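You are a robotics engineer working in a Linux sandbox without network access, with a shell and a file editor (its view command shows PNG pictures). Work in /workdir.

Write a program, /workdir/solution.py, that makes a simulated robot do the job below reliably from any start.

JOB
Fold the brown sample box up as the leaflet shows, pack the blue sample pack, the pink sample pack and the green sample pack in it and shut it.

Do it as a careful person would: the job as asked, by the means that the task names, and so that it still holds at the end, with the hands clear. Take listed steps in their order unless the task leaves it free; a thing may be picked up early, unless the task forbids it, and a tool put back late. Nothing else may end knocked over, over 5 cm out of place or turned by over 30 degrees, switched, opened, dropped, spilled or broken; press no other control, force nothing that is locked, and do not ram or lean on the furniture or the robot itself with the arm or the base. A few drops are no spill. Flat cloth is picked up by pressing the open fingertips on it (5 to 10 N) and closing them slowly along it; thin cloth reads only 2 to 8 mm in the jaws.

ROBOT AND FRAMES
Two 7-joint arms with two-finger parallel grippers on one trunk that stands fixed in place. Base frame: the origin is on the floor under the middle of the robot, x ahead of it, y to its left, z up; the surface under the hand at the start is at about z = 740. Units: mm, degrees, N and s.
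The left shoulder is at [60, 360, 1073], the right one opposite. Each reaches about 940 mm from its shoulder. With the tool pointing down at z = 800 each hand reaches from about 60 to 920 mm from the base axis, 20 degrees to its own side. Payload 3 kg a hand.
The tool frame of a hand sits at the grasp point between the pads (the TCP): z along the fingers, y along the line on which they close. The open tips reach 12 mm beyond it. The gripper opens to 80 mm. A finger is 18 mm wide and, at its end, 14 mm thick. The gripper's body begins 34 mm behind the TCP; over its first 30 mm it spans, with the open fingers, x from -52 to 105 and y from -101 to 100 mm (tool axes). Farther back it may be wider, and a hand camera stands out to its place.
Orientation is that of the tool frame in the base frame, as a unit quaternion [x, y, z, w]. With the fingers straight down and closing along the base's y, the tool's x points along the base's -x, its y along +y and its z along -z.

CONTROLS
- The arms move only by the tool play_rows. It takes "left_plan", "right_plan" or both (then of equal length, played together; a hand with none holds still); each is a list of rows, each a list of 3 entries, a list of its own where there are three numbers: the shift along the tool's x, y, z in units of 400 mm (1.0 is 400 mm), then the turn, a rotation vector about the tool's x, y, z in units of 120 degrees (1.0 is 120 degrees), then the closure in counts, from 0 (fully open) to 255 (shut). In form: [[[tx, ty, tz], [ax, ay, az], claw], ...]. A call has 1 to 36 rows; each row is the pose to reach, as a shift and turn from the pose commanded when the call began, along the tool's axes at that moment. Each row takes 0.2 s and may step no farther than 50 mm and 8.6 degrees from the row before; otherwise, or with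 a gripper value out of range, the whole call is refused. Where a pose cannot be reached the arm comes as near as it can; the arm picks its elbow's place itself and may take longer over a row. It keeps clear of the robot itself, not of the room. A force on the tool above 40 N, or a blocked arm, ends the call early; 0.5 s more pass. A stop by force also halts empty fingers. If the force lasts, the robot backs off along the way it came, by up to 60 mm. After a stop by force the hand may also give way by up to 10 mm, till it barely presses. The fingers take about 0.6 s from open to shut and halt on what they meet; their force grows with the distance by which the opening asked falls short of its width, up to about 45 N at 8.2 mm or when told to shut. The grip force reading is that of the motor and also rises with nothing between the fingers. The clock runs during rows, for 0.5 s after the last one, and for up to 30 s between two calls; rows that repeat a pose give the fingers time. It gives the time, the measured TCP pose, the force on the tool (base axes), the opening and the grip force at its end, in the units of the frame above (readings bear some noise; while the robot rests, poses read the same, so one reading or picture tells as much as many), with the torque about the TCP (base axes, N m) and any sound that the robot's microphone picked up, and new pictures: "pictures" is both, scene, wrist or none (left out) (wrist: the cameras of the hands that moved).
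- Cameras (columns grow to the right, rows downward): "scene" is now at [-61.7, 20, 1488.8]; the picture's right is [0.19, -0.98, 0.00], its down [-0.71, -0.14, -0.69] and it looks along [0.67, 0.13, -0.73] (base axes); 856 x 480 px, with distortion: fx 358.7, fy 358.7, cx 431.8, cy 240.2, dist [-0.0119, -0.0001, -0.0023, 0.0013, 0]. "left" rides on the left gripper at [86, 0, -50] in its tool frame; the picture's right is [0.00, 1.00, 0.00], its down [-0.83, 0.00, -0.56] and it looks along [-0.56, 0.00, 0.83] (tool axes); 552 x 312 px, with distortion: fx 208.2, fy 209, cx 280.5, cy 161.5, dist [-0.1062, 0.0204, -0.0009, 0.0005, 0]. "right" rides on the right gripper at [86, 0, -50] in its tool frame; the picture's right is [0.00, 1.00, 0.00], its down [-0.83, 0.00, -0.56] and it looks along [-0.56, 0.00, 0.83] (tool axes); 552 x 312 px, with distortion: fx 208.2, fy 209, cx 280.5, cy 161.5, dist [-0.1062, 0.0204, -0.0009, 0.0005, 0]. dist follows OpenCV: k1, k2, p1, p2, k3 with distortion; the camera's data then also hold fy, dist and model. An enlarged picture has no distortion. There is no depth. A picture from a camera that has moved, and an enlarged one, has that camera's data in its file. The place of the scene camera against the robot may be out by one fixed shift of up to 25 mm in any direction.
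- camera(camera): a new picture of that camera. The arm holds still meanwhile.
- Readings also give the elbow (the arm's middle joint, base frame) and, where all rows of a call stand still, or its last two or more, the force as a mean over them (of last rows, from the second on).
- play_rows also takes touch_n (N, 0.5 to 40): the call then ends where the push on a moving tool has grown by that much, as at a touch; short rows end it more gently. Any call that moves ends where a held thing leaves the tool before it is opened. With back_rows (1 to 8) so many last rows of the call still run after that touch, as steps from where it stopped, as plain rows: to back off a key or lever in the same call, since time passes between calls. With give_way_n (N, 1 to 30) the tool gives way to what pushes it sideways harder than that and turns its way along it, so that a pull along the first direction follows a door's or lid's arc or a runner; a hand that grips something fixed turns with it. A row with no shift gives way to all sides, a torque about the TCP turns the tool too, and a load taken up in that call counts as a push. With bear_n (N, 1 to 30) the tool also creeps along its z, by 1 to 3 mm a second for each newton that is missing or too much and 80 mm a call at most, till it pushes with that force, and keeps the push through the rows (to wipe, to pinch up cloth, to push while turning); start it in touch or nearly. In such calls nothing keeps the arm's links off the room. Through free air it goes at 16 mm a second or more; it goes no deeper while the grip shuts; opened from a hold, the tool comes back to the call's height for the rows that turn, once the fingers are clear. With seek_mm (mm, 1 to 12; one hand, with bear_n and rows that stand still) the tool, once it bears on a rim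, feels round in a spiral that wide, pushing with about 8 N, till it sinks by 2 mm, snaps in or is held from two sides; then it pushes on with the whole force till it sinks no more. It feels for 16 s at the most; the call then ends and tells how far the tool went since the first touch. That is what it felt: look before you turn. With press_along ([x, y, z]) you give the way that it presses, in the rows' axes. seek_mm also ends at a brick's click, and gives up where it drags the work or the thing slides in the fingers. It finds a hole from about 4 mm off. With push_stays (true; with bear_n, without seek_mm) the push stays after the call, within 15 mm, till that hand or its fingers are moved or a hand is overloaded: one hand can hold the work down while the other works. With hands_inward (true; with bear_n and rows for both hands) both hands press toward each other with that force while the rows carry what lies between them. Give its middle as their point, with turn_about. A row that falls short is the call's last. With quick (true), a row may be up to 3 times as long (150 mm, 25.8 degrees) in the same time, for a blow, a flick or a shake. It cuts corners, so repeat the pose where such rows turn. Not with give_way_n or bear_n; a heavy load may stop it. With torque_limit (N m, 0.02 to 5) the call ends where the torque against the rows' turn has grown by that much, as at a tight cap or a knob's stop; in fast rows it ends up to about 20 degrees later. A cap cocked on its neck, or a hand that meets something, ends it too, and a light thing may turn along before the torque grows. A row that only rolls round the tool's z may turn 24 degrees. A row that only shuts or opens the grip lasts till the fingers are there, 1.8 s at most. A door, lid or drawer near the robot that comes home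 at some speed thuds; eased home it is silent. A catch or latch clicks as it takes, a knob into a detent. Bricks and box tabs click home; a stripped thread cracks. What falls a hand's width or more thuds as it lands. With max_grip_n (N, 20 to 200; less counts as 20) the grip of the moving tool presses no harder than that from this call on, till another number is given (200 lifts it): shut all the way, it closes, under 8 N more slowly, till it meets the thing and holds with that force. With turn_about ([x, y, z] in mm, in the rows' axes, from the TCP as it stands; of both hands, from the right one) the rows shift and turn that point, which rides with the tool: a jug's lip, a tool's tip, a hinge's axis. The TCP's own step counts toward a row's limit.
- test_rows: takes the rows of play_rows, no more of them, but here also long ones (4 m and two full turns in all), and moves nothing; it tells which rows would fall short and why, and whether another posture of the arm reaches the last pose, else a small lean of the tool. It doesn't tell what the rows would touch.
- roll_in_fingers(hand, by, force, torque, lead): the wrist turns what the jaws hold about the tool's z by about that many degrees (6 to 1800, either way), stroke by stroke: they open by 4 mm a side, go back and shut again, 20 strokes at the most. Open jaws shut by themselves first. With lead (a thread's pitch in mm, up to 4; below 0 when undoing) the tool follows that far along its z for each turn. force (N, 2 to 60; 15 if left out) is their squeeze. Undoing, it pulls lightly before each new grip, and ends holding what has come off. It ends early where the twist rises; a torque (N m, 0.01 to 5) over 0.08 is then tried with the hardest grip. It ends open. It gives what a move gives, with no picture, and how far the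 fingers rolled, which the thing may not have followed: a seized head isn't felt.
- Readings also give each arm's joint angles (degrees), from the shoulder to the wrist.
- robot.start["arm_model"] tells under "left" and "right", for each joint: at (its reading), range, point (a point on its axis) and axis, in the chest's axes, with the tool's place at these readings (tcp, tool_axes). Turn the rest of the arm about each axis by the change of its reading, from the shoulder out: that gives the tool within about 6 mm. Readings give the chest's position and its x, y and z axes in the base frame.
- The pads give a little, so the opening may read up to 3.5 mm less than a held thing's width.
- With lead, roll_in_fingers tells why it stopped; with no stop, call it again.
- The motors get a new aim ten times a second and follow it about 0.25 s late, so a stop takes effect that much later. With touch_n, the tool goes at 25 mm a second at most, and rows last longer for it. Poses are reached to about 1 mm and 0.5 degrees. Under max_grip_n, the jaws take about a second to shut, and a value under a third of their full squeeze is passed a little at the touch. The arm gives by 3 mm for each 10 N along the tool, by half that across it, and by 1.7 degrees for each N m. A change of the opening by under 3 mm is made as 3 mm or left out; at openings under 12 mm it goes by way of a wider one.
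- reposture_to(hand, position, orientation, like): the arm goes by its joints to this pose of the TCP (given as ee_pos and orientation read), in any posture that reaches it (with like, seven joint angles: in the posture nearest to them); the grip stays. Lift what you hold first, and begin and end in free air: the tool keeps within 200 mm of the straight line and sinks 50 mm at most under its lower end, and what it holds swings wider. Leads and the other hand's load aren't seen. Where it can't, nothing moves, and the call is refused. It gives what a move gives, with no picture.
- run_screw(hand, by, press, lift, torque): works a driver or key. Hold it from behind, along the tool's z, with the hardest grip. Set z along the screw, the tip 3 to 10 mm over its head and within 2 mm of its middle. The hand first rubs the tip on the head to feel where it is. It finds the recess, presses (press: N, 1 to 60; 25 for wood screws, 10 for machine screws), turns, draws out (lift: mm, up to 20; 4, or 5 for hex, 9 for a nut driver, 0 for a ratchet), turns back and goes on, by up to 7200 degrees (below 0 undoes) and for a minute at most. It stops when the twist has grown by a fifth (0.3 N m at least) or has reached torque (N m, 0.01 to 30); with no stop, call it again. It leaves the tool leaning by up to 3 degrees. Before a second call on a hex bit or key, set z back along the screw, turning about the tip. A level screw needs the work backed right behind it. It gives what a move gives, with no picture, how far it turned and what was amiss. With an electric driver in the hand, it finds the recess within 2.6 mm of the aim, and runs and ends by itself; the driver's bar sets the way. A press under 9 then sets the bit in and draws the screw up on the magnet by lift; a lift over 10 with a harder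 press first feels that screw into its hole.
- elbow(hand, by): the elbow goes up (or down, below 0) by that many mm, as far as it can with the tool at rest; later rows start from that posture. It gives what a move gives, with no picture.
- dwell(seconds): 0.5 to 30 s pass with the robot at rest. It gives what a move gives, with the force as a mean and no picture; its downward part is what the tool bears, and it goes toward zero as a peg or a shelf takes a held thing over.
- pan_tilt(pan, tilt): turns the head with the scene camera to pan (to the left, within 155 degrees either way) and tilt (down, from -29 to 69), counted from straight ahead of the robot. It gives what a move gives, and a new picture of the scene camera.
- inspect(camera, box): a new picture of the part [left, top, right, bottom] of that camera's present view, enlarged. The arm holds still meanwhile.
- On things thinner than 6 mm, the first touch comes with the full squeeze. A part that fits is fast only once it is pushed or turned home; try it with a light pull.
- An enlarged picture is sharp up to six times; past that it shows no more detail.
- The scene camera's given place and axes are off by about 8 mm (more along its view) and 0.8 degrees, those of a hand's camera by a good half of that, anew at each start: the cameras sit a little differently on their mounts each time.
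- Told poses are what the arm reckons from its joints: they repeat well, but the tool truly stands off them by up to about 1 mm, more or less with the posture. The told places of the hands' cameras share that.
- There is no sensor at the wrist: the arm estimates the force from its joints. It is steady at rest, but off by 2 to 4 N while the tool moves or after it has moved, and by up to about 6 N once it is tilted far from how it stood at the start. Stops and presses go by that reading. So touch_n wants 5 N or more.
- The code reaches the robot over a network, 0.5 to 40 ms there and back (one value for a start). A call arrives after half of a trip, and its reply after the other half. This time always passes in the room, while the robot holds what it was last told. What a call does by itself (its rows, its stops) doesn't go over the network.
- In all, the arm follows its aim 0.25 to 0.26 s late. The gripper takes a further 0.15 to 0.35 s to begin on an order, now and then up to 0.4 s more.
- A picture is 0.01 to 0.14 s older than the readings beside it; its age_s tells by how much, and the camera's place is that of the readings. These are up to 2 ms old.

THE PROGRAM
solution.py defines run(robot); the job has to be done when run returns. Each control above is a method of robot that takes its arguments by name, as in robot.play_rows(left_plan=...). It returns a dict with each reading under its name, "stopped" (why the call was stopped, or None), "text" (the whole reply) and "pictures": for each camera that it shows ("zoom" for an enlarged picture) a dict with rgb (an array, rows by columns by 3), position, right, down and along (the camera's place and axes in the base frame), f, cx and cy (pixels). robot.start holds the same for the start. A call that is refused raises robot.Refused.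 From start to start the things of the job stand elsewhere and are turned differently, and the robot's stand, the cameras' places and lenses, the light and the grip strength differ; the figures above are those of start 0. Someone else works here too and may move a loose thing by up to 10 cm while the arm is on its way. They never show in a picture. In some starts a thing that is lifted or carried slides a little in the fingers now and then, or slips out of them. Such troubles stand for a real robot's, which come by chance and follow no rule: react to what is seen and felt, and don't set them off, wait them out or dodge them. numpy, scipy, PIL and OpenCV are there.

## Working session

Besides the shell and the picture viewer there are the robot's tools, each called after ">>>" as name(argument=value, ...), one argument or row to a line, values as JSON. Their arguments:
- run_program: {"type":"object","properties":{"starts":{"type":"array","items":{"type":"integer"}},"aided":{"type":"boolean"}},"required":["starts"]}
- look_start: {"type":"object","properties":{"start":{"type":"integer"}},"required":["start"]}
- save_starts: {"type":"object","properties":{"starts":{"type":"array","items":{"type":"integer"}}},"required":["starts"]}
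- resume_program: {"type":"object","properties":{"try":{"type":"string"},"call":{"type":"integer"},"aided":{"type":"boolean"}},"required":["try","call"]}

Start 0 reads:
clock: 0.0
left_ee_pos: [520.6, 393.7, 996.6]
left_orientation: [0.001, 1.0, 0.0, 0.001]
left_wrist_force: [0.0, 0.0, 0.0]
left_ft_torque: [0.0, 0.0, 0.0]
left_grip_width: 80.1
left_gripper_force: 0.2
left_joint angles: [-5.8, -9.0, 1.7, 140.8, 0.3, 48.0, -4.5]
left_elbow: [92.2, 361.0, 1397.8]
right_ee_pos: [598.4, -154.8, 1045.4]
right_orientation: [0.0, 1.0, 0.0, 0.0]
right_wrist_force: [0.0, 0.0, 0.0]
right_ft_torque: [0.0, 0.0, 0.0]
right_grip_width: 80.1
right_gripper_force: 0.0
right_joint angles: [16.1, 6.2, 4.9, 114.6, -0.6, 59.1, 21.3]
right_elbow: [169.1, -320.9, 1378.1]
chest position: [0.1, -0.1, 1072.9]
chest axes: [[1.0, 0.0, 0.0], [0.0, 1.0, 0.0], [0.0, 0.0, 1.0]]
head pan, tilt: [11.0, 46.7]
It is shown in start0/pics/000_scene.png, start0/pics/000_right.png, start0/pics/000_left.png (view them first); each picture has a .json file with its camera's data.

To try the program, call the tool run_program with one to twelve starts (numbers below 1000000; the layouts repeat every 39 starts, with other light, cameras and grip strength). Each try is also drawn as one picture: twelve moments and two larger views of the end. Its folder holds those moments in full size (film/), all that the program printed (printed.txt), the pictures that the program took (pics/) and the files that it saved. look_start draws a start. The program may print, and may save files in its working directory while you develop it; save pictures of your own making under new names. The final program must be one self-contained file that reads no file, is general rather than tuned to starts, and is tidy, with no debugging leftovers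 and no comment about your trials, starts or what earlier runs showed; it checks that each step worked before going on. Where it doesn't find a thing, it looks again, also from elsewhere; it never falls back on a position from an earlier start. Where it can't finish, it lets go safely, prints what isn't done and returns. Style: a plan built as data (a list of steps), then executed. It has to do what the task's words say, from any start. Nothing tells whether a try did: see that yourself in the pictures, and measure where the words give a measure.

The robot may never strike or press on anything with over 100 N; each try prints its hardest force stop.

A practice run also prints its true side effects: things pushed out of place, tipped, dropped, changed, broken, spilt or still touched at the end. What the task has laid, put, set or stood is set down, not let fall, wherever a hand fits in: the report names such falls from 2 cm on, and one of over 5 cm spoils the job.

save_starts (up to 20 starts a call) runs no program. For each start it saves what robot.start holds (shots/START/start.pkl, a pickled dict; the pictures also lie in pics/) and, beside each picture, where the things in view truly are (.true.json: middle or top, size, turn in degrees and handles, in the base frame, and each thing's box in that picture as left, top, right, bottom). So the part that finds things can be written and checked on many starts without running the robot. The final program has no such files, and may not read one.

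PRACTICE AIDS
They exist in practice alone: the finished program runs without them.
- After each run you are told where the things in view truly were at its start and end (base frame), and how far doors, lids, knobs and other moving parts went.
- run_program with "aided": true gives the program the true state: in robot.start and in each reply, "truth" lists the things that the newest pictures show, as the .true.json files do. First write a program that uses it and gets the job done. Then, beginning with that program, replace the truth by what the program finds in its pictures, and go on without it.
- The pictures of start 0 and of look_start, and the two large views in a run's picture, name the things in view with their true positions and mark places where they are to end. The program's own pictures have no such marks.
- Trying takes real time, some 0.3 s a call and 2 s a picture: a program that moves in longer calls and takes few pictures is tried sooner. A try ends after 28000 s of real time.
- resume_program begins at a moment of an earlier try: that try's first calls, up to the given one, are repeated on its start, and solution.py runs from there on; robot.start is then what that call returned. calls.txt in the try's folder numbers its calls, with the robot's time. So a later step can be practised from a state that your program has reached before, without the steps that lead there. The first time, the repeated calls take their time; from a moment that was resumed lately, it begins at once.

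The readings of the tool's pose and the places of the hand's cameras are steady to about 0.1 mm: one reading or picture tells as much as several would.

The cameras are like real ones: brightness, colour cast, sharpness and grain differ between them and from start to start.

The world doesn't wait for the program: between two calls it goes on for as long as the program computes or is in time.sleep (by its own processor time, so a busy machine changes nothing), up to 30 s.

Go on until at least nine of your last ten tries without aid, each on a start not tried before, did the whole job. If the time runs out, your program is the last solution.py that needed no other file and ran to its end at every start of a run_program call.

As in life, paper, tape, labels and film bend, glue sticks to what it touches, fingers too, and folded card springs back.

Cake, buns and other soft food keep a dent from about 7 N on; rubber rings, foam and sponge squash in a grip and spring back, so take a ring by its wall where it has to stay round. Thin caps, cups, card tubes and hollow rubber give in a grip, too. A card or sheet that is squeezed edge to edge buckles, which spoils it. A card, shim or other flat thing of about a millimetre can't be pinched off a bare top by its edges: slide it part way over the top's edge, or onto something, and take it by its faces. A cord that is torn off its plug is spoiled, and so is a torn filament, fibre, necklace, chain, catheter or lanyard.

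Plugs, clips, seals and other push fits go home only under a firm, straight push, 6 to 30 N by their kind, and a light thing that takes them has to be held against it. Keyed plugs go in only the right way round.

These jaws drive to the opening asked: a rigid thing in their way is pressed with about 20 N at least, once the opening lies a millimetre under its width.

```bash
cd /workdir; ls -laR . | head -50; cat start0/pics/*.json; nproc; free -g; python3 -V
```

```text
.:
total 16
drwxr-xr-x  4 agent agent 4096 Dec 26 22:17 .
drwxr-xr-x 22 root  root  4096 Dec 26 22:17 ..
drwxr-xr-x  2 agent agent 4096 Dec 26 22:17 pics
drwxr-xr-x  3 agent agent 4096 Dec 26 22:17 start0

./pics:
total 8
drwxr-xr-x 2 agent agent 4096 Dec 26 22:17 .
drwxr-xr-x 4 agent agent 4096 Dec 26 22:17 ..

./start0:
total 12
drwxr-xr-x 3 agent agent 4096 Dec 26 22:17 .
drwxr-xr-x 4 agent agent 4096 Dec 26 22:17 ..
drwxr-xr-x 2 agent agent 4096 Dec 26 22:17 pics

./start0/pics:
total 1176
drwxr-xr-x 2 agent agent   4096 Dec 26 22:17 .
drwxr-xr-x 3 agent agent   4096 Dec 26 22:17 ..
-rw-r--r-- 1 agent agent    273 Jan  1  1970 000_left.json
-rw-r--r-- 1 agent agent 268833 Jan  1  1970 000_left.png
-rw-r--r-- 1 agent agent    272 Jan  1  1970 000_right.json
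-rw-r--r-- 1 agent agent 264945 Jan  1  1970 000_right.png
-rw-r--r-- 1 agent agent    274 Jan  1  1970 000_scene.json
-rw-r--r-- 1 agent agent 643567 Jan  1  1970 000_scene.png
{"position": [434.8, 393.7, 1047.2], "right": [0.0016, 1.0, -0.0005], "down": [0.8254, -0.001, 0.5645], "along": [0.5645, -0.0014, -0.8254], "f": 208.2, "cx": 280.5, "cy": 161.5, "fy": 209.0, "dist": [-0.1062, 0.0204, -0.0009, 0.0005, 0], "model": "radial", "age_s": 0.028}{"position": [512.9, -156.0, 1096.4], "right": [-0.0, 1.0, -0.0007], "down": [0.8262, 0.0004, 0.5633], "along": [0.5633, -0.0006, -0.8262], "f": 208.2, "cx": 280.5, "cy": 161.5, "fy": 209.0, "dist": [-0.1062, 0.0204, -0.0009, 0.0005, 0], "model": "radial", "age_s": 0.049}{"position": [-61.7, 20.0, 1488.8], "right": [0.1914, -0.9815, 0.0], "down": [-0.7145, -0.1394, -0.6856], "along": [0.6729, 0.1312, -0.728], "f": 358.7, "cx": 431.8, "cy": 240.2, "fy": 358.7, "dist": [-0.0119, -0.0001, -0.0023, 0.0013, 0], "model": "radial", "age_s": 0.031}2
               total        used        free      shared  buff/cache   available
Mem:               3           0           3           0           0           3
Swap:              0           0           0
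Python 3.13.15
```

View /workdir/start0/pics/000_scene.png

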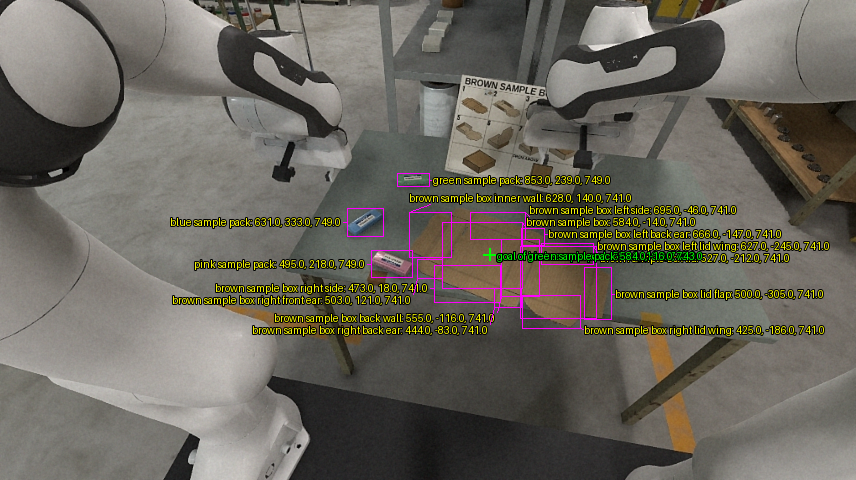

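View /workdir/start0/pics/000_left.png

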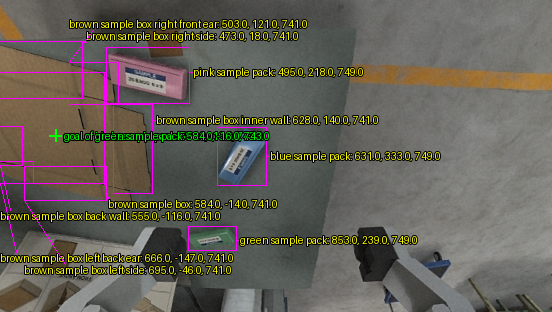

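View /workdir/start0/pics/000_right.png

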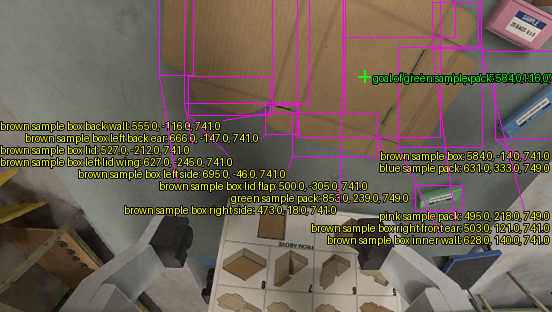

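>>> save_starts(
  starts=[0,1,2,3,4,5,6,7,8,9,10,11,12,13,14,15,16,17,18,19],
)

```text
shots/0: start.pkl, pics/000_scene.true.json, pics/000_right.true.json, pics/000_left.true.json
shots/1: start.pkl, pics/000_scene.true.json, pics/000_right.true.json, pics/000_left.true.json
shots/2: start.pkl, pics/000_scene.true.json, pics/000_right.true.json, pics/000_left.true.json
shots/3: start.pkl, pics/000_scene.true.json, pics/000_right.true.json, pics/000_left.true.json
shots/4: start.pkl, pics/000_scene.true.json, pics/000_right.true.json, pics/000_left.true.json
shots/5: start.pkl, pics/000_scene.true.json, pics/000_right.true.json, pics/000_left.true.json
shots/6: start.pkl, pics/000_scene.true.json, pics/000_right.true.json, pics/000_left.true.json
shots/7: start.pkl, pics/000_scene.true.json, pics/000_right.true.json, pics/000_left.true.json
shots/8: start.pkl, pics/000_scene.true.json, pics/000_right.true.json, pics/000_left.true.json
shots/9: start.pkl, pics/000_scene.true.json, pics/000_right.true.json, pics/000_left.true.json
shots/10: start.pkl, pics/000_scene.true.json, pics/000_right.true.json, pics/000_left.true.json
shots/11: start.pkl, pics/000_scene.true.json, pics/000_right.true.json, pics/000_left.true.json
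shots/12: start.pkl, pics/000_scene.true.json, pics/000_right.true.json, pics/000_left.true.json
shots/13: start.pkl, pics/000_scene.true.json, pics/000_right.true.json, pics/000_left.true.json
shots/14: start.pkl, pics/000_scene.true.json, pics/000_right.true.json, pics/000_left.true.json
shots/15: start.pkl, pics/000_scene.true.json, pics/000_right.true.json, pics/000_left.true.json
shots/16: start.pkl, pics/000_scene.true.json, pics/000_right.true.json, pics/000_left.true.json
shots/17: start.pkl, pics/000_scene.true.json, pics/000_right.true.json, pics/000_left.true.json
shots/18: start.pkl, pics/000_scene.true.json, pics/000_right.true.json, pics/000_left.true.json
shots/19: start.pkl, pics/000_scene.true.json, pics/000_right.true.json, pics/000_left.true.json
```

```bash
cd /workdir; ls -R | head -60; cat shots/0/pics/*scene*.true.json
```

```text
.:
pics
shots
start0

./pics:

./shots:
0
1
10
11
12
13
14
15
16
17
18
19
2
3
4
5
6
7
8
9

./shots/0:
pics
start.pkl

./shots/0/pics:
000_left.json
000_left.png
000_left.true.json
000_right.json
000_right.png
000_right.true.json
000_scene.json
000_scene.png
000_scene.true.json

./shots/1:
pics
start.pkl

./shots/1/pics:
000_left.json
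000_left.png
000_left.true.json
000_right.json
000_right.png
000_right.true.json
000_scene.json
000_scene.png
000_scene.true.json

./shots/10:
{"time_s": 0.0, "things": [{"name": "brown sample box", "centre": [584.0, -14.0, 741.0], "size": [183.0, 163.0, 3.0], "yaw": 164.0, "tilt": 0, "foot_top_z": [740.0, 743.0], "box": [442, 222, 522, 288]}, {"name": "blue sample pack", "centre": [631.0, 333.0, 749.0], "size": [104.0, 40.0, 18.0], "yaw": -32.0, "tilt": 0, "foot_top_z": [740.0, 758.0], "box": [347, 208, 383, 236]}, {"name": "brown sample box inside", "top": [584.0, -16.0, 743.0], "size": [156.0, 126.0], "yaw": 164.0}, {"name": "pink sample pack", "centre": [495.0, 218.0, 749.0], "size": [104.0, 40.0, 18.0], "yaw": 74.0, "tilt": 0, "foot_top_z": [740.0, 758.0], "box": [371, 250, 412, 277]}, {"name": "green sample pack", "centre": [853.0, 239.0, 749.0], "size": [104.0, 40.0, 18.0], "yaw": -73.0, "tilt": 0, "foot_top_z": [740.0, 758.0], "box": [397, 173, 429, 186]}, {"name": "brown sample box back wall", "centre": [555.0, -116.0, 741.0], "moves": "turns", "axis": [-0.96, 0.28, 0.0], "pivot": [561.0, -93.0, 741.0], "now": -0.0, "shut_open": [90.0, 0.0], "box": [501, 239, 539, 296]}, {"name": "brown sample box left back ear", "centre": [666.0, -147.0, 741.0], "handles": [[651.0, -164.0, 741.0]], "moves": "turns", "axis": [-0.96, 0.28, 0.0], "pivot": [674.0, -122.0, 741.0], "now": 0.0, "shut_open": [90.0, 0.0], "box": [521, 228, 544, 245]}, {"name": "brown sample box lid", "centre": [527.0, -212.0, 741.0], "moves": "turns", "axis": [-0.96, 0.28, 0.0], "pivot": [548.0, -139.0, 741.0], "now": -0.0, "shut_open": [90.0, 0.0], "box": [520, 246, 596, 318]}, {"name": "brown sample box left lid wing", "centre": [627.0, -245.0, 741.0], "handles": [[637.0, -259.0, 741.0]], "moves": "turns",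 "axis": [-0.28, -0.96, 0.0], "pivot": [610.0, -237.0, 741.0], "now": 0.0, "shut_open": [90.0, 0.0], "box": [541, 243, 593, 264]}, {"name": "brown sample box left side", "centre": [695.0, -46.0, 741.0], "moves": "turns", "axis": [-0.28, -0.96, 0.0], "pivot": [672.0, -40.0, 741.0], "now": 0.0, "shut_open": [90.0, 0.0], "box": [470, 212, 525, 239]}, {"name": "brown sample box right back ear", "centre": [444.0, -83.0, 741.0], "handles": [[442.0, -104.0, 741.0]], "moves": "turns", "axis": [-0.96, 0.28, 0.0], "pivot": [451.0, -57.0, 741.0], "now": 0.0, "shut_open": [90.0, 0.0], "box": [494, 288, 521, 307]}, {"name": "brown sample box right lid wing", "centre": [425.0, -186.0, 741.0], "handles": [[409.0, -193.0, 741.0]], "moves": "turns", "axis": [0.28, 0.96, 0.0], "pivot": [443.0, -188.0, 741.0], "now": 0.0, "shut_open": [90.0, 0.0], "box": [522, 295, 580, 328]}, {"name": "brown sample box lid flap", "centre": [500.0, -305.0, 741.0], "handles": [[497.0, -316.0, 741.0]], "moves": "turns", "axis": [-0.96, 0.28, 0.0], "pivot": [506.0, -286.0, 741.0], "now": 0.0, "shut_open": [90.0, 0.0], "box": [584, 267, 611, 319]}, {"name": "brown sample box right side", "centre": [473.0, 18.0, 741.0], "moves": "turns", "axis": [0.28, 0.96, 0.0], "pivot": [496.0, 11.0, 741.0], "now": -0.0, "shut_open": [90.0, 0.0], "box": [434, 265, 500, 302]}, {"name": "brown sample box right front ear", "centre": [503.0, 121.0, 741.0], "handles": [[513.0, 142.0, 741.0]], "moves": "turns", "axis": [0.96, -0.28, 0.0], "pivot": [494.0, 93.0, 741.0], "now": -0.0, "shut_open": [90.0, 0.0], "box": [417, 259, 442, 278]}, {"name": "brown sample box inner wall", "centre": [628.0, 140.0, 741.0], "handles": [[633.0, 155.0, 741.0]], "moves": "turns", "axis": [0.96, -0.28, 0.0], "pivot": [622.0, 117.0, 741.0], "now": 0.0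, "shut_open": [90.0, 0.0], "box": [409, 212, 451, 257]}]}
```

```bash
cd /workdir; cat > dump.py <<'E'
import json,sys,glob,pickle
for s in range(0,39):
    th={}
    for f in glob.glob(f'shots/{s}/pics/*.true.json'):
        for t in json.load(open(f))['things']: th[t['name']]=t
    if not th: continue
    print(s, ' | '.join(f"{n}: {t.get('centre',t.get('top'))} {t.get('size')} {t.get('yaw')}" for n,t in th.items() if 'moves' not in t))
E
python3 dump.py; python3 -c "
import pickle
d=pickle.load(open('shots/0/start.pkl','rb'))
for k,v in d.items():
    if k!='pictures': print(k,v)
print({k:(v if k!='rgb' else v.shape) for k,v in d['pictures']['left'].items()})
"; python3 -c "import mujoco" ; pip list 2>/dev/null
```

```text
0 brown sample box: [584.0, -14.0, 741.0] [183.0, 163.0, 3.0] 164.0 | blue sample pack: [631.0, 333.0, 749.0] [104.0, 40.0, 18.0] -32.0 | brown sample box inside: [584.0, -16.0, 743.0] [156.0, 126.0] 164.0 | pink sample pack: [495.0, 218.0, 749.0] [104.0, 40.0, 18.0] 74.0 | green sample pack: [853.0, 239.0, 749.0] [104.0, 40.0, 18.0] -73.0
1 brown sample box: [727.0, -223.0, 741.0] [183.0, 163.0, 3.0] 174.0 | blue sample pack: [622.0, 192.0, 749.0] [104.0, 40.0, 18.0] -117.0 | brown sample box inside: [726.0, -225.0, 743.0] [156.0, 126.0] 174.0 | pink sample pack: [755.0, 189.0, 749.0] [104.0, 40.0, 18.0] 67.0 | green sample pack: [857.0, 241.0, 749.0] [104.0, 40.0, 18.0] 100.0
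2 brown sample box: [622.0, -62.0, 741.0] [183.0, 163.0, 3.0] 176.0 | blue sample pack: [504.0, 286.0, 749.0] [104.0, 40.0, 18.0] -129.0 | brown sample box inside: [622.0, -63.0, 743.0] [156.0, 126.0] 176.0 | pink sample pack: [654.0, 262.0, 749.0] [104.0, 40.0, 18.0] -16.0 | green sample pack: [781.0, 136.0, 749.0] [104.0, 40.0, 18.0] -33.0 | leaflet: [896.0, -149.0, 873.0] [420.0, 193.0, 265.0] -99.0
3 brown sample box: [628.0, -247.0, 741.0] [183.0, 163.0, 3.0] 162.0 | blue sample pack: [483.0, 98.0, 749.0] [104.0, 40.0, 18.0] 145.0 | brown sample box inside: [627.0, -248.0, 743.0] [156.0, 126.0] 162.0 | pink sample pack: [651.0, 172.0, 749.0] [104.0, 40.0, 18.0] -127.0 | green sample pack: [713.0, 68.0, 749.0] [104.0, 40.0, 18.0] -165.0
4 brown sample box: [626.0, -77.0, 741.0] [183.0, 163.0, 3.0] 152.0 | blue sample pack: [537.0, 165.0, 749.0] [104.0, 40.0, 18.0] 73.0 | brown sample box inside: [625.0, -79.0, 743.0] [156.0, 126.0] 152.0 | pink sample pack: [747.0, 150.0, 749.0] [104.0, 40.0, 18.0] -96.0 | green sample pack: [786.0, 324.0, 749.0] [104.0, 40.0, 18.0] 57.0
5 brown sample box: [666.0, -48.0, 741.0] [183.0, 163.0, 3.0] -163.0 | blue sample pack: [526.0, 204.0, 749.0] [104.0, 40.0, 18.0] -142.0 | brown sample box inside: [666.0, -49.0, 743.0] [156.0, 126.0] -163.0 | pink sample pack: [645.0, 331.0, 749.0] [104.0, 40.0, 18.0] 164.0 | green sample pack: [768.0, 338.0, 749.0] [104.0, 40.0, 18.0] 123.0
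6 brown sample box: [572.0, -347.0, 741.0] [183.0, 163.0, 3.0] -144.0 | blue sample pack: [552.0, -69.0, 749.0] [104.0, 40.0, 18.0] 87.0 | brown sample box inside: [573.0, -348.0, 743.0] [156.0, 126.0] -144.0 | pink sample pack: [788.0, 49.0, 749.0] [104.0, 40.0, 18.0] 177.0 | green sample pack: [659.0, -92.0, 749.0] [104.0, 40.0, 18.0] 168.0 | leaflet: [887.0, -222.0, 873.0] [420.0, 193.0, 265.0] -90.0
7 brown sample box: [592.0, -219.0, 741.0] [183.0, 163.0, 3.0] -173.0 | blue sample pack: [627.0, 65.0, 749.0] [104.0, 40.0, 18.0] -139.0 | brown sample box inside: [592.0, -221.0, 743.0] [156.0, 126.0] -173.0 | pink sample pack: [573.0, 228.0, 749.0] [104.0, 40.0, 18.0] -76.0 | green sample pack: [776.0, 153.0, 749.0] [104.0, 40.0, 18.0] 135.0
8 brown sample box: [636.0, -311.0, 741.0] [183.0, 163.0, 3.0] -173.0 | blue sample pack: [631.0, -17.0, 749.0] [104.0, 40.0, 18.0] -118.0 | brown sample box inside: [636.0, -312.0, 743.0] [156.0, 126.0] -173.0 | pink sample pack: [511.0, 15.0, 749.0] [104.0, 40.0, 18.0] -89.0 | green sample pack: [779.0, 63.0, 749.0] [104.0, 40.0, 18.0] 17.0
9 brown sample box: [560.0, -22.0, 741.0] [183.0, 163.0, 3.0] 169.0 | blue sample pack: [555.0, 391.0, 749.0] [104.0, 40.0, 18.0] -125.0 | brown sample box inside: [560.0, -24.0, 743.0] [156.0, 126.0] 169.0 | pink sample pack: [591.0, 249.0, 749.0] [104.0, 40.0, 18.0] -105.0 | green sample pack: [691.0, 360.0, 749.0] [104.0, 40.0, 18.0] -7.0 | leaflet: [948.0, -75.0, 873.0] [420.0, 193.0, 265.0] -86.0
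10 brown sample box: [577.0, 4.0, 741.0] [183.0, 163.0, 3.0] -179.0 | blue sample pack: [639.0, 333.0, 749.0] [104.0, 40.0, 18.0] -175.0 | brown sample box inside: [577.0, 3.0, 743.0] [156.0, 126.0] -179.0 | pink sample pack: [569.0, 249.0, 749.0] [104.0, 40.0, 18.0] -6.0 | green sample pack: [843.0, 336.0, 749.0] [104.0, 40.0, 18.0] 37.0
11 brown sample box: [646.0, -124.0, 741.0] [183.0, 163.0, 3.0] -173.0 | blue sample pack: [704.0, 147.0, 749.0] [104.0, 40.0, 18.0] 156.0 | brown sample box inside: [646.0, -125.0, 743.0] [156.0, 126.0] -173.0 | pink sample pack: [503.0, 144.0, 749.0] [104.0, 40.0, 18.0] 62.0 | green sample pack: [616.0, 270.0, 749.0] [104.0, 40.0, 18.0] 169.0
12 brown sample box: [650.0, -188.0, 741.0] [183.0, 163.0, 3.0] -160.0 | blue sample pack: [573.0, 111.0, 749.0] [104.0, 40.0, 18.0] 28.0 | brown sample box inside: [651.0, -190.0, 743.0] [156.0, 126.0] -160.0 | pink sample pack: [867.0, 14.0, 749.0] [104.0, 40.0, 18.0] -115.0 | green sample pack: [760.0, 50.0, 749.0] [104.0, 40.0, 18.0] -77.0
13 brown sample box: [578.0, -84.0, 741.0] [183.0, 163.0, 3.0] -157.0 | blue sample pack: [512.0, 269.0, 749.0] [104.0, 40.0, 18.0] 145.0 | brown sample box inside: [579.0, -86.0, 743.0] [156.0, 126.0] -157.0 | pink sample pack: [673.0, 154.0, 749.0] [104.0, 40.0, 18.0] 31.0 | green sample pack: [683.0, 275.0, 749.0] [104.0, 40.0, 18.0] -28.0
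14 brown sample box: [647.0, -249.0, 741.0] [183.0, 163.0, 3.0] -150.0 | blue sample pack: [610.0, 35.0, 749.0] [104.0, 40.0, 18.0] -66.0 | brown sample box inside: [647.0, -250.0, 743.0] [156.0, 126.0] -150.0 | pink sample pack: [507.0, 4.0, 749.0] [104.0, 40.0, 18.0] -113.0 | green sample pack: [763.0, 69.0, 749.0] [104.0, 40.0, 18.0] -140.0
15 brown sample box: [516.0, -193.0, 741.0] [183.0, 163.0, 3.0] 171.0 | blue sample pack: [345.0, 145.0, 749.0] [104.0, 40.0, 18.0] 38.0 | brown sample box inside: [516.0, -194.0, 743.0] [156.0, 126.0] 171.0 | pink sample pack: [436.0, 33.0, 749.0] [104.0, 40.0, 18.0] -13.0 | green sample pack: [485.0, 132.0, 749.0] [104.0, 40.0, 18.0] 93.0
16 brown sample box: [552.0, -36.0, 741.0] [183.0, 163.0, 3.0] -165.0 | blue sample pack: [769.0, 324.0, 749.0] [104.0, 40.0, 18.0] 145.0 | brown sample box inside: [553.0, -38.0, 743.0] [156.0, 126.0] -165.0 | pink sample pack: [573.0, 260.0, 749.0] [104.0, 40.0, 18.0] -120.0 | green sample pack: [710.0, 202.0, 749.0] [104.0, 40.0, 18.0] 154.0
17 brown sample box: [671.0, -124.0, 741.0] [183.0, 163.0, 3.0] 168.0 | blue sample pack: [536.0, 157.0, 749.0] [104.0, 40.0, 18.0] -141.0 | brown sample box inside: [670.0, -126.0, 743.0] [156.0, 126.0] 168.0 | pink sample pack: [648.0, 268.0, 749.0] [104.0, 40.0, 18.0] -115.0 | green sample pack: [759.0, 234.0, 749.0] [104.0, 40.0, 18.0] 143.0
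18 brown sample box: [587.0, -94.0, 741.0] [183.0, 163.0, 3.0] -161.0 | blue sample pack: [536.0, 229.0, 749.0] [104.0, 40.0, 18.0] -158.0 | brown sample box inside: [587.0, -96.0, 743.0] [156.0, 126.0] -161.0 | pink sample pack: [783.0, 51.0, 749.0] [104.0, 40.0, 18.0] 95.0 | green sample pack: [785.0, 237.0, 749.0] [104.0, 40.0, 18.0] -65.0
19 brown sample box: [643.0, -33.0, 741.0] [183.0, 163.0, 3.0] 156.0 | blue sample pack: [485.0, 199.0, 749.0] [104.0, 40.0, 18.0] -94.0 | brown sample box inside: [642.0, -35.0, 743.0] [156.0, 126.0] 156.0 | pink sample pack: [698.0, 289.0, 749.0] [104.0, 40.0, 18.0] 44.0 | green sample pack: [598.0, 258.0, 749.0] [104.0, 40.0, 18.0] 84.0 | leaflet: [967.0, -125.0, 873.0] [420.0, 193.0, 265.0] -83.0
stopped None
text clock: 0.0
left_ee_pos: [520.6, 393.7, 996.6]
left_orientation: [0.001, 1.0, 0.0, 0.001]
left_wrist_force: [0.0, 0.0, 0.0]
left_ft_torque: [0.0, 0.0, 0.0]
left_grip_width: 80.1
left_gripper_force: 0.2
left_joint angles: [-5.8, -9.0, 1.7, 140.8, 0.3, 48.0, -4.5]
left_elbow: [92.2, 361.0, 1397.8]
right_ee_pos: [598.4, -154.8, 1045.4]
right_orientation: [0.0, 1.0, 0.0, 0.0]
right_wrist_force: [0.0, 0.0, 0.0]
right_ft_torque: [0.0, 0.0, 0.0]
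right_grip_width: 80.1
right_gripper_force: 0.0
right_joint angles: [16.1, 6.2, 4.9, 114.6, -0.6, 59.1, 21.3]
right_elbow: [169.1, -320.9, 1378.1]
chest position: [0.1, -0.1, 1072.9]
chest axes: [[1.0, 0.0, 0.0], [0.0, 1.0, 0.0], [0.0, 0.0, 1.0]]
head pan, tilt: [11.0, 46.7]
clock 0.0
left_ee_pos [520.6, 393.7, 996.6]
left_orientation [0.001, 1.0, 0.0, 0.001]
left_wrist_force [0.0, 0.0, 0.0]
left_ft_torque [0.0, 0.0, 0.0]
left_grip_width 80.1
left_gripper_force 0.2
left_joint angles [-5.8, -9.0, 1.7, 140.8, 0.3, 48.0, -4.5]
left_elbow [92.2, 361.0, 1397.8]
right_ee_pos [598.4, -154.8, 1045.4]
right_orientation [0.0, 1.0, 0.0, 0.0]
right_wrist_force [0.0, 0.0, 0.0]
right_ft_torque [0.0, 0.0, 0.0]
right_grip_width 80.1
right_gripper_force 0.0
right_joint angles [16.1, 6.2, 4.9, 114.6, -0.6, 59.1, 21.3]
right_elbow [169.1, -320.9, 1378.1]
chest position [0.1, -0.1, 1072.9]
chest axes [[1.0, 0.0, 0.0], [0.0, 1.0, 0.0], [0.0, 0.0, 1.0]]
head pan, tilt [11.0, 46.7]
arm_model {'left': {'at': [-5.84, -8.95, 1.66, 140.78, 0.3, 48.04, -4.5], 'range': [[-164.0, 164.0], [-99.0, 99.0], [-164.0, 164.0], [6.0, 174.0], [-164.0, 164.0], [-33.0, 179.0], [-209.0, 119.0]], 'point': [[60.0, 360.0, 0.0], [60.0, 360.0, 0.0], [11.1, 355.0, 312.2], [92.4, 360.9, 325.0], [432.5, 386.8, 130.3], [432.5, 386.8, 130.3], [520.5, 393.6, 23.5]], 'axis': [[0.0, 0.0, -1.0], [-0.1017, 0.9948, 0.0], [0.1548, 0.0158, -0.9878], [-0.0733, 0.9973, 0.0045], [-0.7428, -0.0576, 0.667], [-0.0767, 0.9971, 0.0006], [-0.0021, -0.0008, 1.0]], 'slides': [False, False, False, False, False, False, False], 'tcp': [520.7, 393.7, -76.5], 'tool_axes': [[-1.0, 0.0018, -0.0021], [0.0018, 1.0, 0.0008], [0.0021, 0.0008, -1.0]]}, 'right': {'at': [16.09, 6.21, 4.92, 114.64, -0.62, 59.15, 21.29], 'range': [[-164.0, 164.0], [-99.0, 99.0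], [-164.0, 164.0], [6.0, 174.0], [-164.0, 164.0], [-33.0, 179.0], [-209.0, 119.0]], 'point': [[60.0, -360.0, 0.0], [60.0, -360.0, 0.0], [92.8, -350.5, 314.1], [169.4, -321.1, 305.3], [516.3, -186.8, 179.3], [516.3, -186.8, 179.3], [598.3, -154.8, 72.4]], 'axis': [[0.0, 0.0, 1.0], [-0.2772, 0.9608, 0.0], [0.1039, 0.03, 0.9941], [-0.3581, 0.9336, 0.0093], [0.8001, 0.312, -0.5124], [-0.3633, 0.9317, 0.0], [0.0004, 0.0002, -1.0]], 'slides': [False, False, False, False, False, False, False], 'tcp': [598.4, -154.8, -27.6], 'tool_axes': [[-1.0, -0.0001, -0.0004], [-0.0001, 1.0, 0.0002], [0.0004, 0.0002, -1.0]]}}
{'position': array([ 434.8,  393.7, 1047.2]), 'right': array([ 1.6e-03,  1.0e+00, -5.0e-04]), 'down': array([ 0.8254, -0.001 ,  0.5645]), 'along': array([ 0.5645, -0.0014, -0.8254]), 'f': 208.2, 'cx': 280.5, 'cy': 161.5, 'fy': 209.0, 'dist': array([-0.1062,  0.0204, -0.0009,  0.0005,  0.    ]), 'model': 'radial', 'age_s': 0.028, 'rgb': (312, 552, 3)}
```

>>> save_starts(
  starts=[20,21,22,23,24,25,26,27,28,29,30,31,32,33,34,35,36,37,38],
)

```text
shots/20: start.pkl, pics/000_scene.true.json, pics/000_right.true.json, pics/000_left.true.json
shots/21: start.pkl, pics/000_scene.true.json, pics/000_right.true.json, pics/000_left.true.json
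shots/22: start.pkl, pics/000_scene.true.json, pics/000_right.true.json, pics/000_left.true.json
shots/23: start.pkl, pics/000_scene.true.json, pics/000_right.true.json, pics/000_left.true.json
shots/24: start.pkl, pics/000_scene.true.json, pics/000_right.true.json, pics/000_left.true.json
shots/25: start.pkl, pics/000_scene.true.json, pics/000_right.true.json, pics/000_left.true.json
shots/26: start.pkl, pics/000_scene.true.json, pics/000_right.true.json, pics/000_left.true.json
shots/27: start.pkl, pics/000_scene.true.json, pics/000_right.true.json, pics/000_left.true.json
shots/28: start.pkl, pics/000_scene.true.json, pics/000_right.true.json, pics/000_left.true.json
shots/29: start.pkl, pics/000_scene.true.json, pics/000_right.true.json, pics/000_left.true.json
shots/30: start.pkl, pics/000_scene.true.json, pics/000_right.true.json, pics/000_left.true.json
shots/31: start.pkl, pics/000_scene.true.json, pics/000_right.true.json, pics/000_left.true.json
shots/32: start.pkl, pics/000_scene.true.json, pics/000_right.true.json, pics/000_left.true.json
shots/33: start.pkl, pics/000_scene.true.json, pics/000_right.true.json, pics/000_left.true.json
shots/34: start.pkl, pics/000_scene.true.json, pics/000_right.true.json, pics/000_left.true.json
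shots/35: start.pkl, pics/000_scene.true.json, pics/000_right.true.json, pics/000_left.true.json
shots/36: start.pkl, pics/000_scene.true.json, pics/000_right.true.json, pics/000_left.true.json
shots/37: start.pkl, pics/000_scene.true.json, pics/000_right.true.json, pics/000_left.true.json
shots/38: start.pkl, pics/000_scene.true.json, pics/000_right.true.json, pics/000_left.true.json
```

```bash
cd /workdir; python3 dump.py | tail -19 | sed 's/ \[104.0, 40.0, 18.0\]//g; s/brown sample box inside[^|]*|//; s/sample //g'; python3 -c "
import cv2,numpy as np
ims=[cv2.imread(f'shots/{s}/pics/000_scene.png') for s in [1,2,6,9,15,19]]
cv2.imwrite('m.png',np.vstack([np.hstack(ims[i:i+2]) for i in (0,2,4)]))
"; python3 -m pip list 2>/dev/null; python3 -c "import numpy,scipy,cv2;print(numpy.__version__,scipy.__version__,cv2.__version__)"; python3 -c "import matplotlib"; which gcc g++ cc
```

```text
20 brown box: [722.0, -265.0, 741.0] [183.0, 163.0, 3.0] 15.0 | blue pack: [628.0, 158.0, 749.0] -91.0 |  pink pack: [749.0, 128.0, 749.0] -83.0 | green pack: [847.0, 184.0, 749.0] 140.0
21 brown box: [701.0, -260.0, 741.0] [183.0, 163.0, 3.0] -169.0 | blue pack: [624.0, 190.0, 749.0] 121.0 |  pink pack: [729.0, 50.0, 749.0] -110.0 | green pack: [594.0, 48.0, 749.0] -13.0
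22 brown box: [670.0, -311.0, 741.0] [183.0, 163.0, 3.0] -173.0 | blue pack: [515.0, 137.0, 749.0] 160.0 |  pink pack: [513.0, 7.0, 749.0] 173.0 | green pack: [762.0, 104.0, 749.0] 57.0
23 brown box: [606.0, -230.0, 741.0] [183.0, 163.0, 3.0] 148.0 | blue pack: [509.0, 83.0, 749.0] 91.0 |  pink pack: [620.0, 51.0, 749.0] -121.0 | green pack: [854.0, 30.0, 749.0] 40.0
24 brown box: [545.0, -80.0, 741.0] [183.0, 163.0, 3.0] -167.0 | blue pack: [500.0, 193.0, 749.0] 56.0 |  pink pack: [588.0, 221.0, 749.0] -90.0 | green pack: [683.0, 252.0, 749.0] -89.0
25 brown box: [572.0, -233.0, 741.0] [183.0, 163.0, 3.0] 179.0 | blue pack: [505.0, 115.0, 749.0] 118.0 |  pink pack: [792.0, 19.0, 749.0] -101.0 | green pack: [674.0, 67.0, 749.0] -56.0
26 brown box: [556.0, -213.0, 741.0] [183.0, 163.0, 3.0] 153.0 | blue pack: [427.0, 166.0, 749.0] -25.0 |  pink pack: [605.0, 169.0, 749.0] -42.0 | green pack: [406.0, -5.0, 749.0] -129.0
27 brown box: [638.0, -328.0, 741.0] [183.0, 163.0, 3.0] 161.0 | blue pack: [656.0, 39.0, 749.0] -91.0 |  pink pack: [698.0, -74.0, 749.0] -2.0 | green pack: [474.0, -155.0, 749.0] -8.0
28 brown box: [566.0, -166.0, 741.0] [183.0, 163.0, 3.0] -166.0 | blue pack: [501.0, 170.0, 749.0] 135.0 |  pink pack: [638.0, 117.0, 749.0] -80.0 | green pack: [730.0, 196.0, 749.0] -128.0 | leaflet: [874.0, -334.0, 873.0] [420.0, 193.0, 265.0] -109.0
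29 brown box: [576.0, -104.0, 741.0] [183.0, 163.0, 3.0] 151.0 | blue pack: [503.0, 135.0, 749.0] 153.0 |  pink pack: [634.0, 224.0, 749.0] 104.0 | green pack: [633.0, 111.0, 749.0] 153.0 | leaflet: [936.0, -98.0, 873.0] [420.0, 193.0, 265.0] -80.0
30 brown box: [572.0, -144.0, 741.0] [183.0, 163.0, 3.0] 167.0 | blue pack: [436.0, 266.0, 749.0] 95.0 |  pink pack: [534.0, 167.0, 749.0] -6.0 | green pack: [673.0, 184.0, 749.0] -93.0
31 brown box: [641.0, -136.0, 741.0] [183.0, 163.0, 3.0] -149.0 | blue pack: [607.0, 206.0, 749.0] -6.0 |  pink pack: [796.0, 250.0, 749.0] 131.0 | green pack: [762.0, 109.0, 749.0] 80.0
32 brown box: [687.0, -308.0, 741.0] [183.0, 163.0, 3.0] -170.0 | blue pack: [595.0, 185.0, 749.0] -2.0 |  pink pack: [618.0, 44.0, 749.0] -87.0 | green pack: [790.0, 69.0, 749.0] 60.0
33 brown box: [549.0, -33.0, 741.0] [183.0, 163.0, 3.0] 145.0 | blue pack: [435.0, 219.0, 749.0] 145.0 |  pink pack: [607.0, 288.0, 749.0] -156.0 | green pack: [726.0, 191.0, 749.0] -84.0
34 brown box: [687.0, -128.0, 741.0] [183.0, 163.0, 3.0] -172.0 | blue pack: [614.0, 216.0, 749.0] 0.0 |  pink pack: [705.0, 126.0, 749.0] -3.0 | green pack: [661.0, 338.0, 749.0] 3.0
35 brown box: [658.0, -112.0, 741.0] [183.0, 163.0, 3.0] -180.0 | blue pack: [572.0, 310.0, 749.0] -19.0 |  pink pack: [715.0, 179.0, 749.0] 132.0 | green pack: [816.0, 301.0, 749.0] 162.0
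36 brown box: [698.0, -204.0, 741.0] [183.0, 163.0, 3.0] 147.0 | blue pack: [538.0, 200.0, 749.0] -40.0 |  pink pack: [680.0, 63.0, 749.0] -105.0 | green pack: [809.0, 81.0, 749.0] -26.0
37 brown box: [585.0, -271.0, 741.0] [183.0, 163.0, 3.0] -174.0 | blue pack: [468.0, 84.0, 749.0] 72.0 |  pink pack: [653.0, 58.0, 749.0] -16.0 | green pack: [793.0, 86.0, 749.0] -42.0
38 brown box: [649.0, -147.0, 741.0] [183.0, 163.0, 3.0] 142.0 | blue pack: [650.0, 159.0, 749.0] -18.0 |  pink pack: [842.0, 187.0, 749.0] -109.0 | green pack: [541.0, 123.0, 749.0] -85.0
2.3.5 1.16.1 4.12.0Traceback (most recent call last):
  File "<string>", line 1, in <module>
    import matplotlib
ModuleNotFoundError: No module named 'matplotlib'
which: no gcc in (/usr/local/sbin:/usr/local/bin:/usr/sbin:/usr/bin:/sbin:/bin)
which: no g++ in (/usr/local/sbin:/usr/local/bin:/usr/sbin:/usr/bin:/sbin:/bin)
which: no cc in (/usr/local/sbin:/usr/local/bin:/usr/sbin:/usr/bin:/sbin:/bin)
```

View /workdir/m.png

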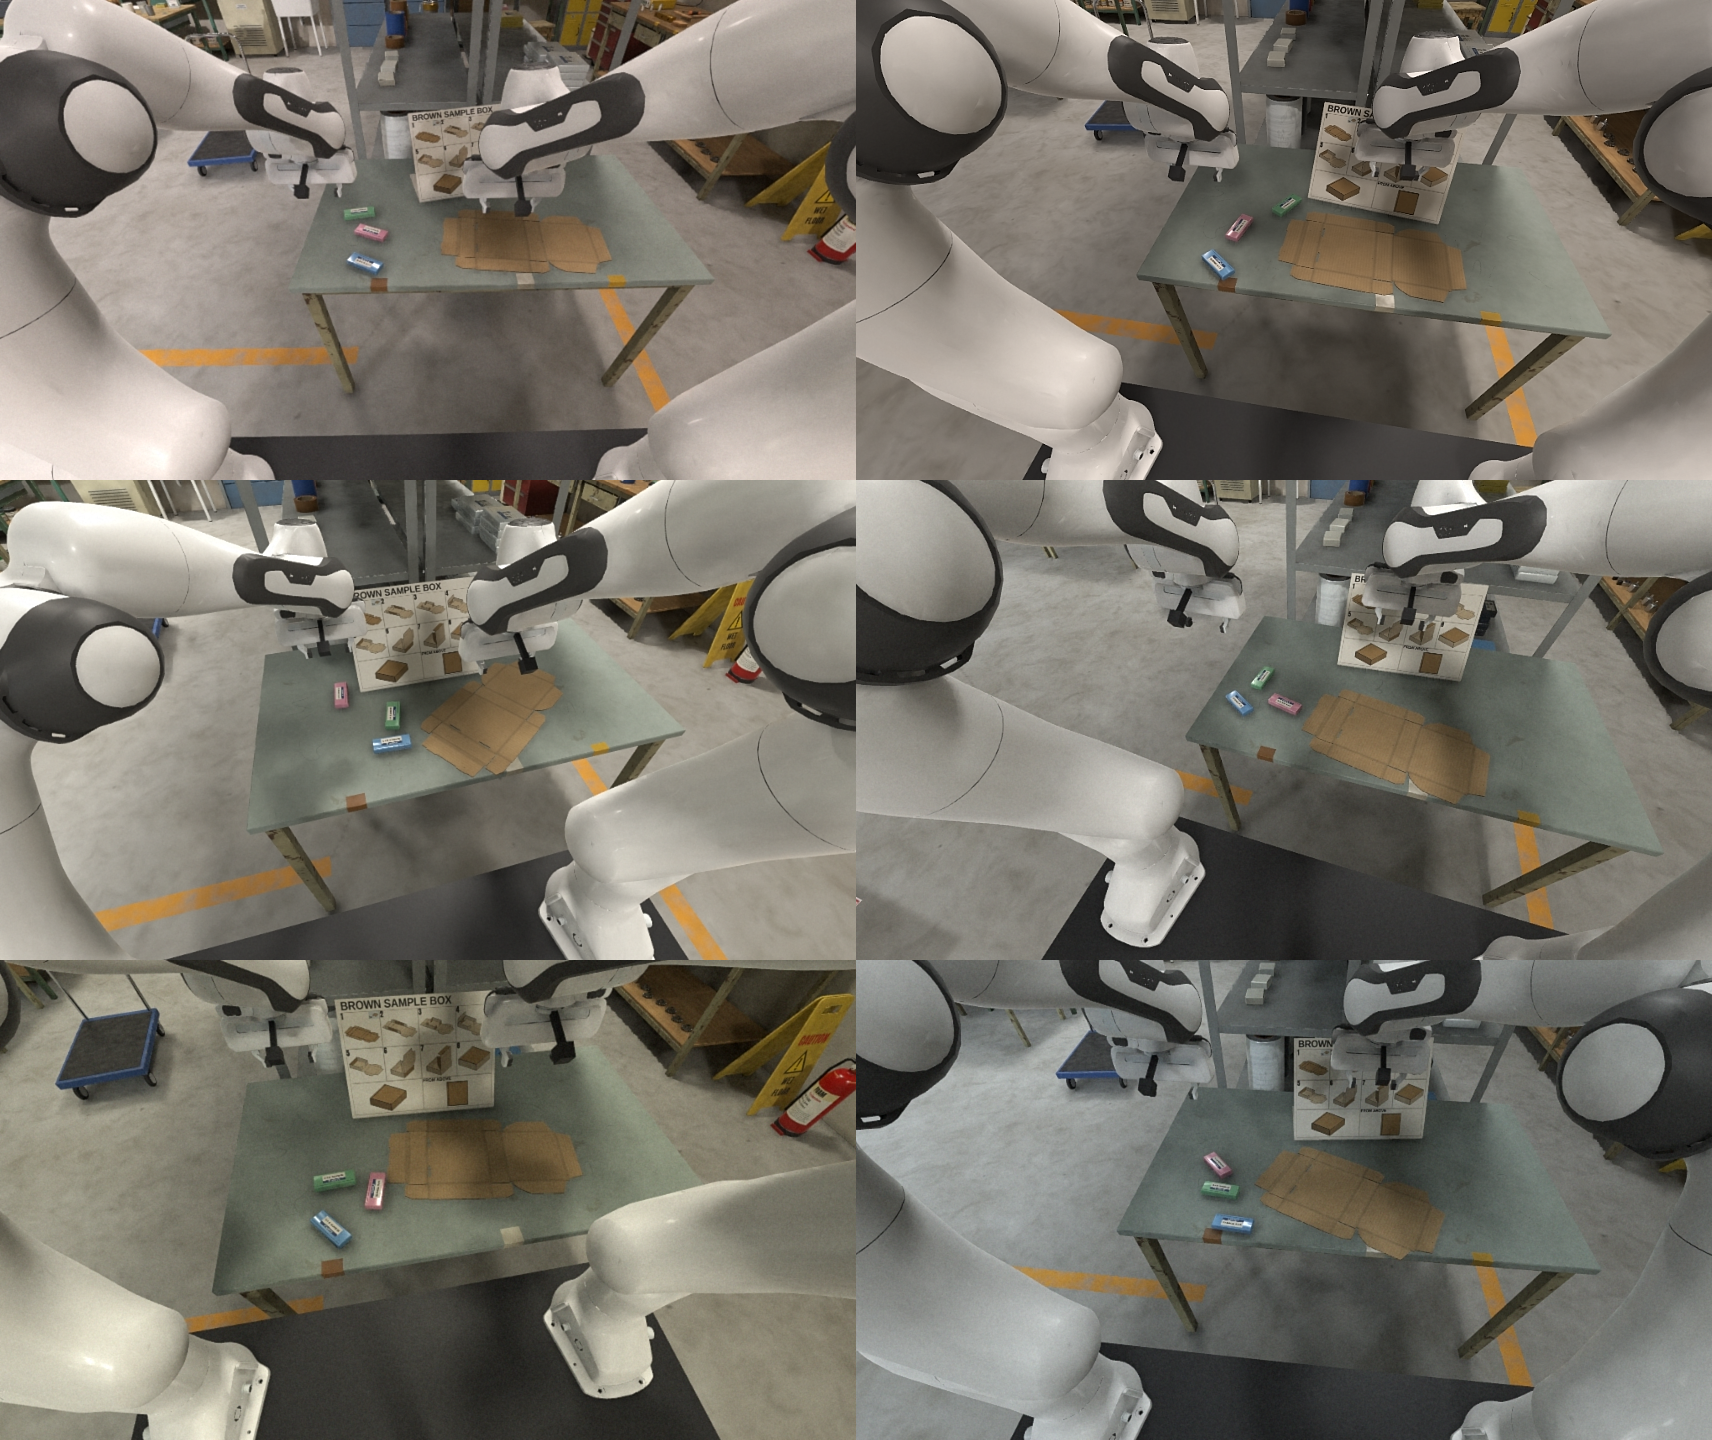

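```bash
cd /workdir; cat > solution.py <<'E'
import numpy as np, pickle
from PIL import Image
def run(robot):
    print(robot.start.keys())
    print(robot.start.get('truth'))
    for i,b in enumerate([[330,30,510,170],[335,35,425,100],[410,35,500,100],[335,75,425,130],[410,75,500,130],[335,105,500,165],[375,140,600,260]]):
        r=robot.inspect(camera='scene',box=b)
        print(r['text']); print({k:(v if k!='rgb' else v.shape) for k,v in r['pictures']['zoom'].items()})
E
```

```text
(no output)
```

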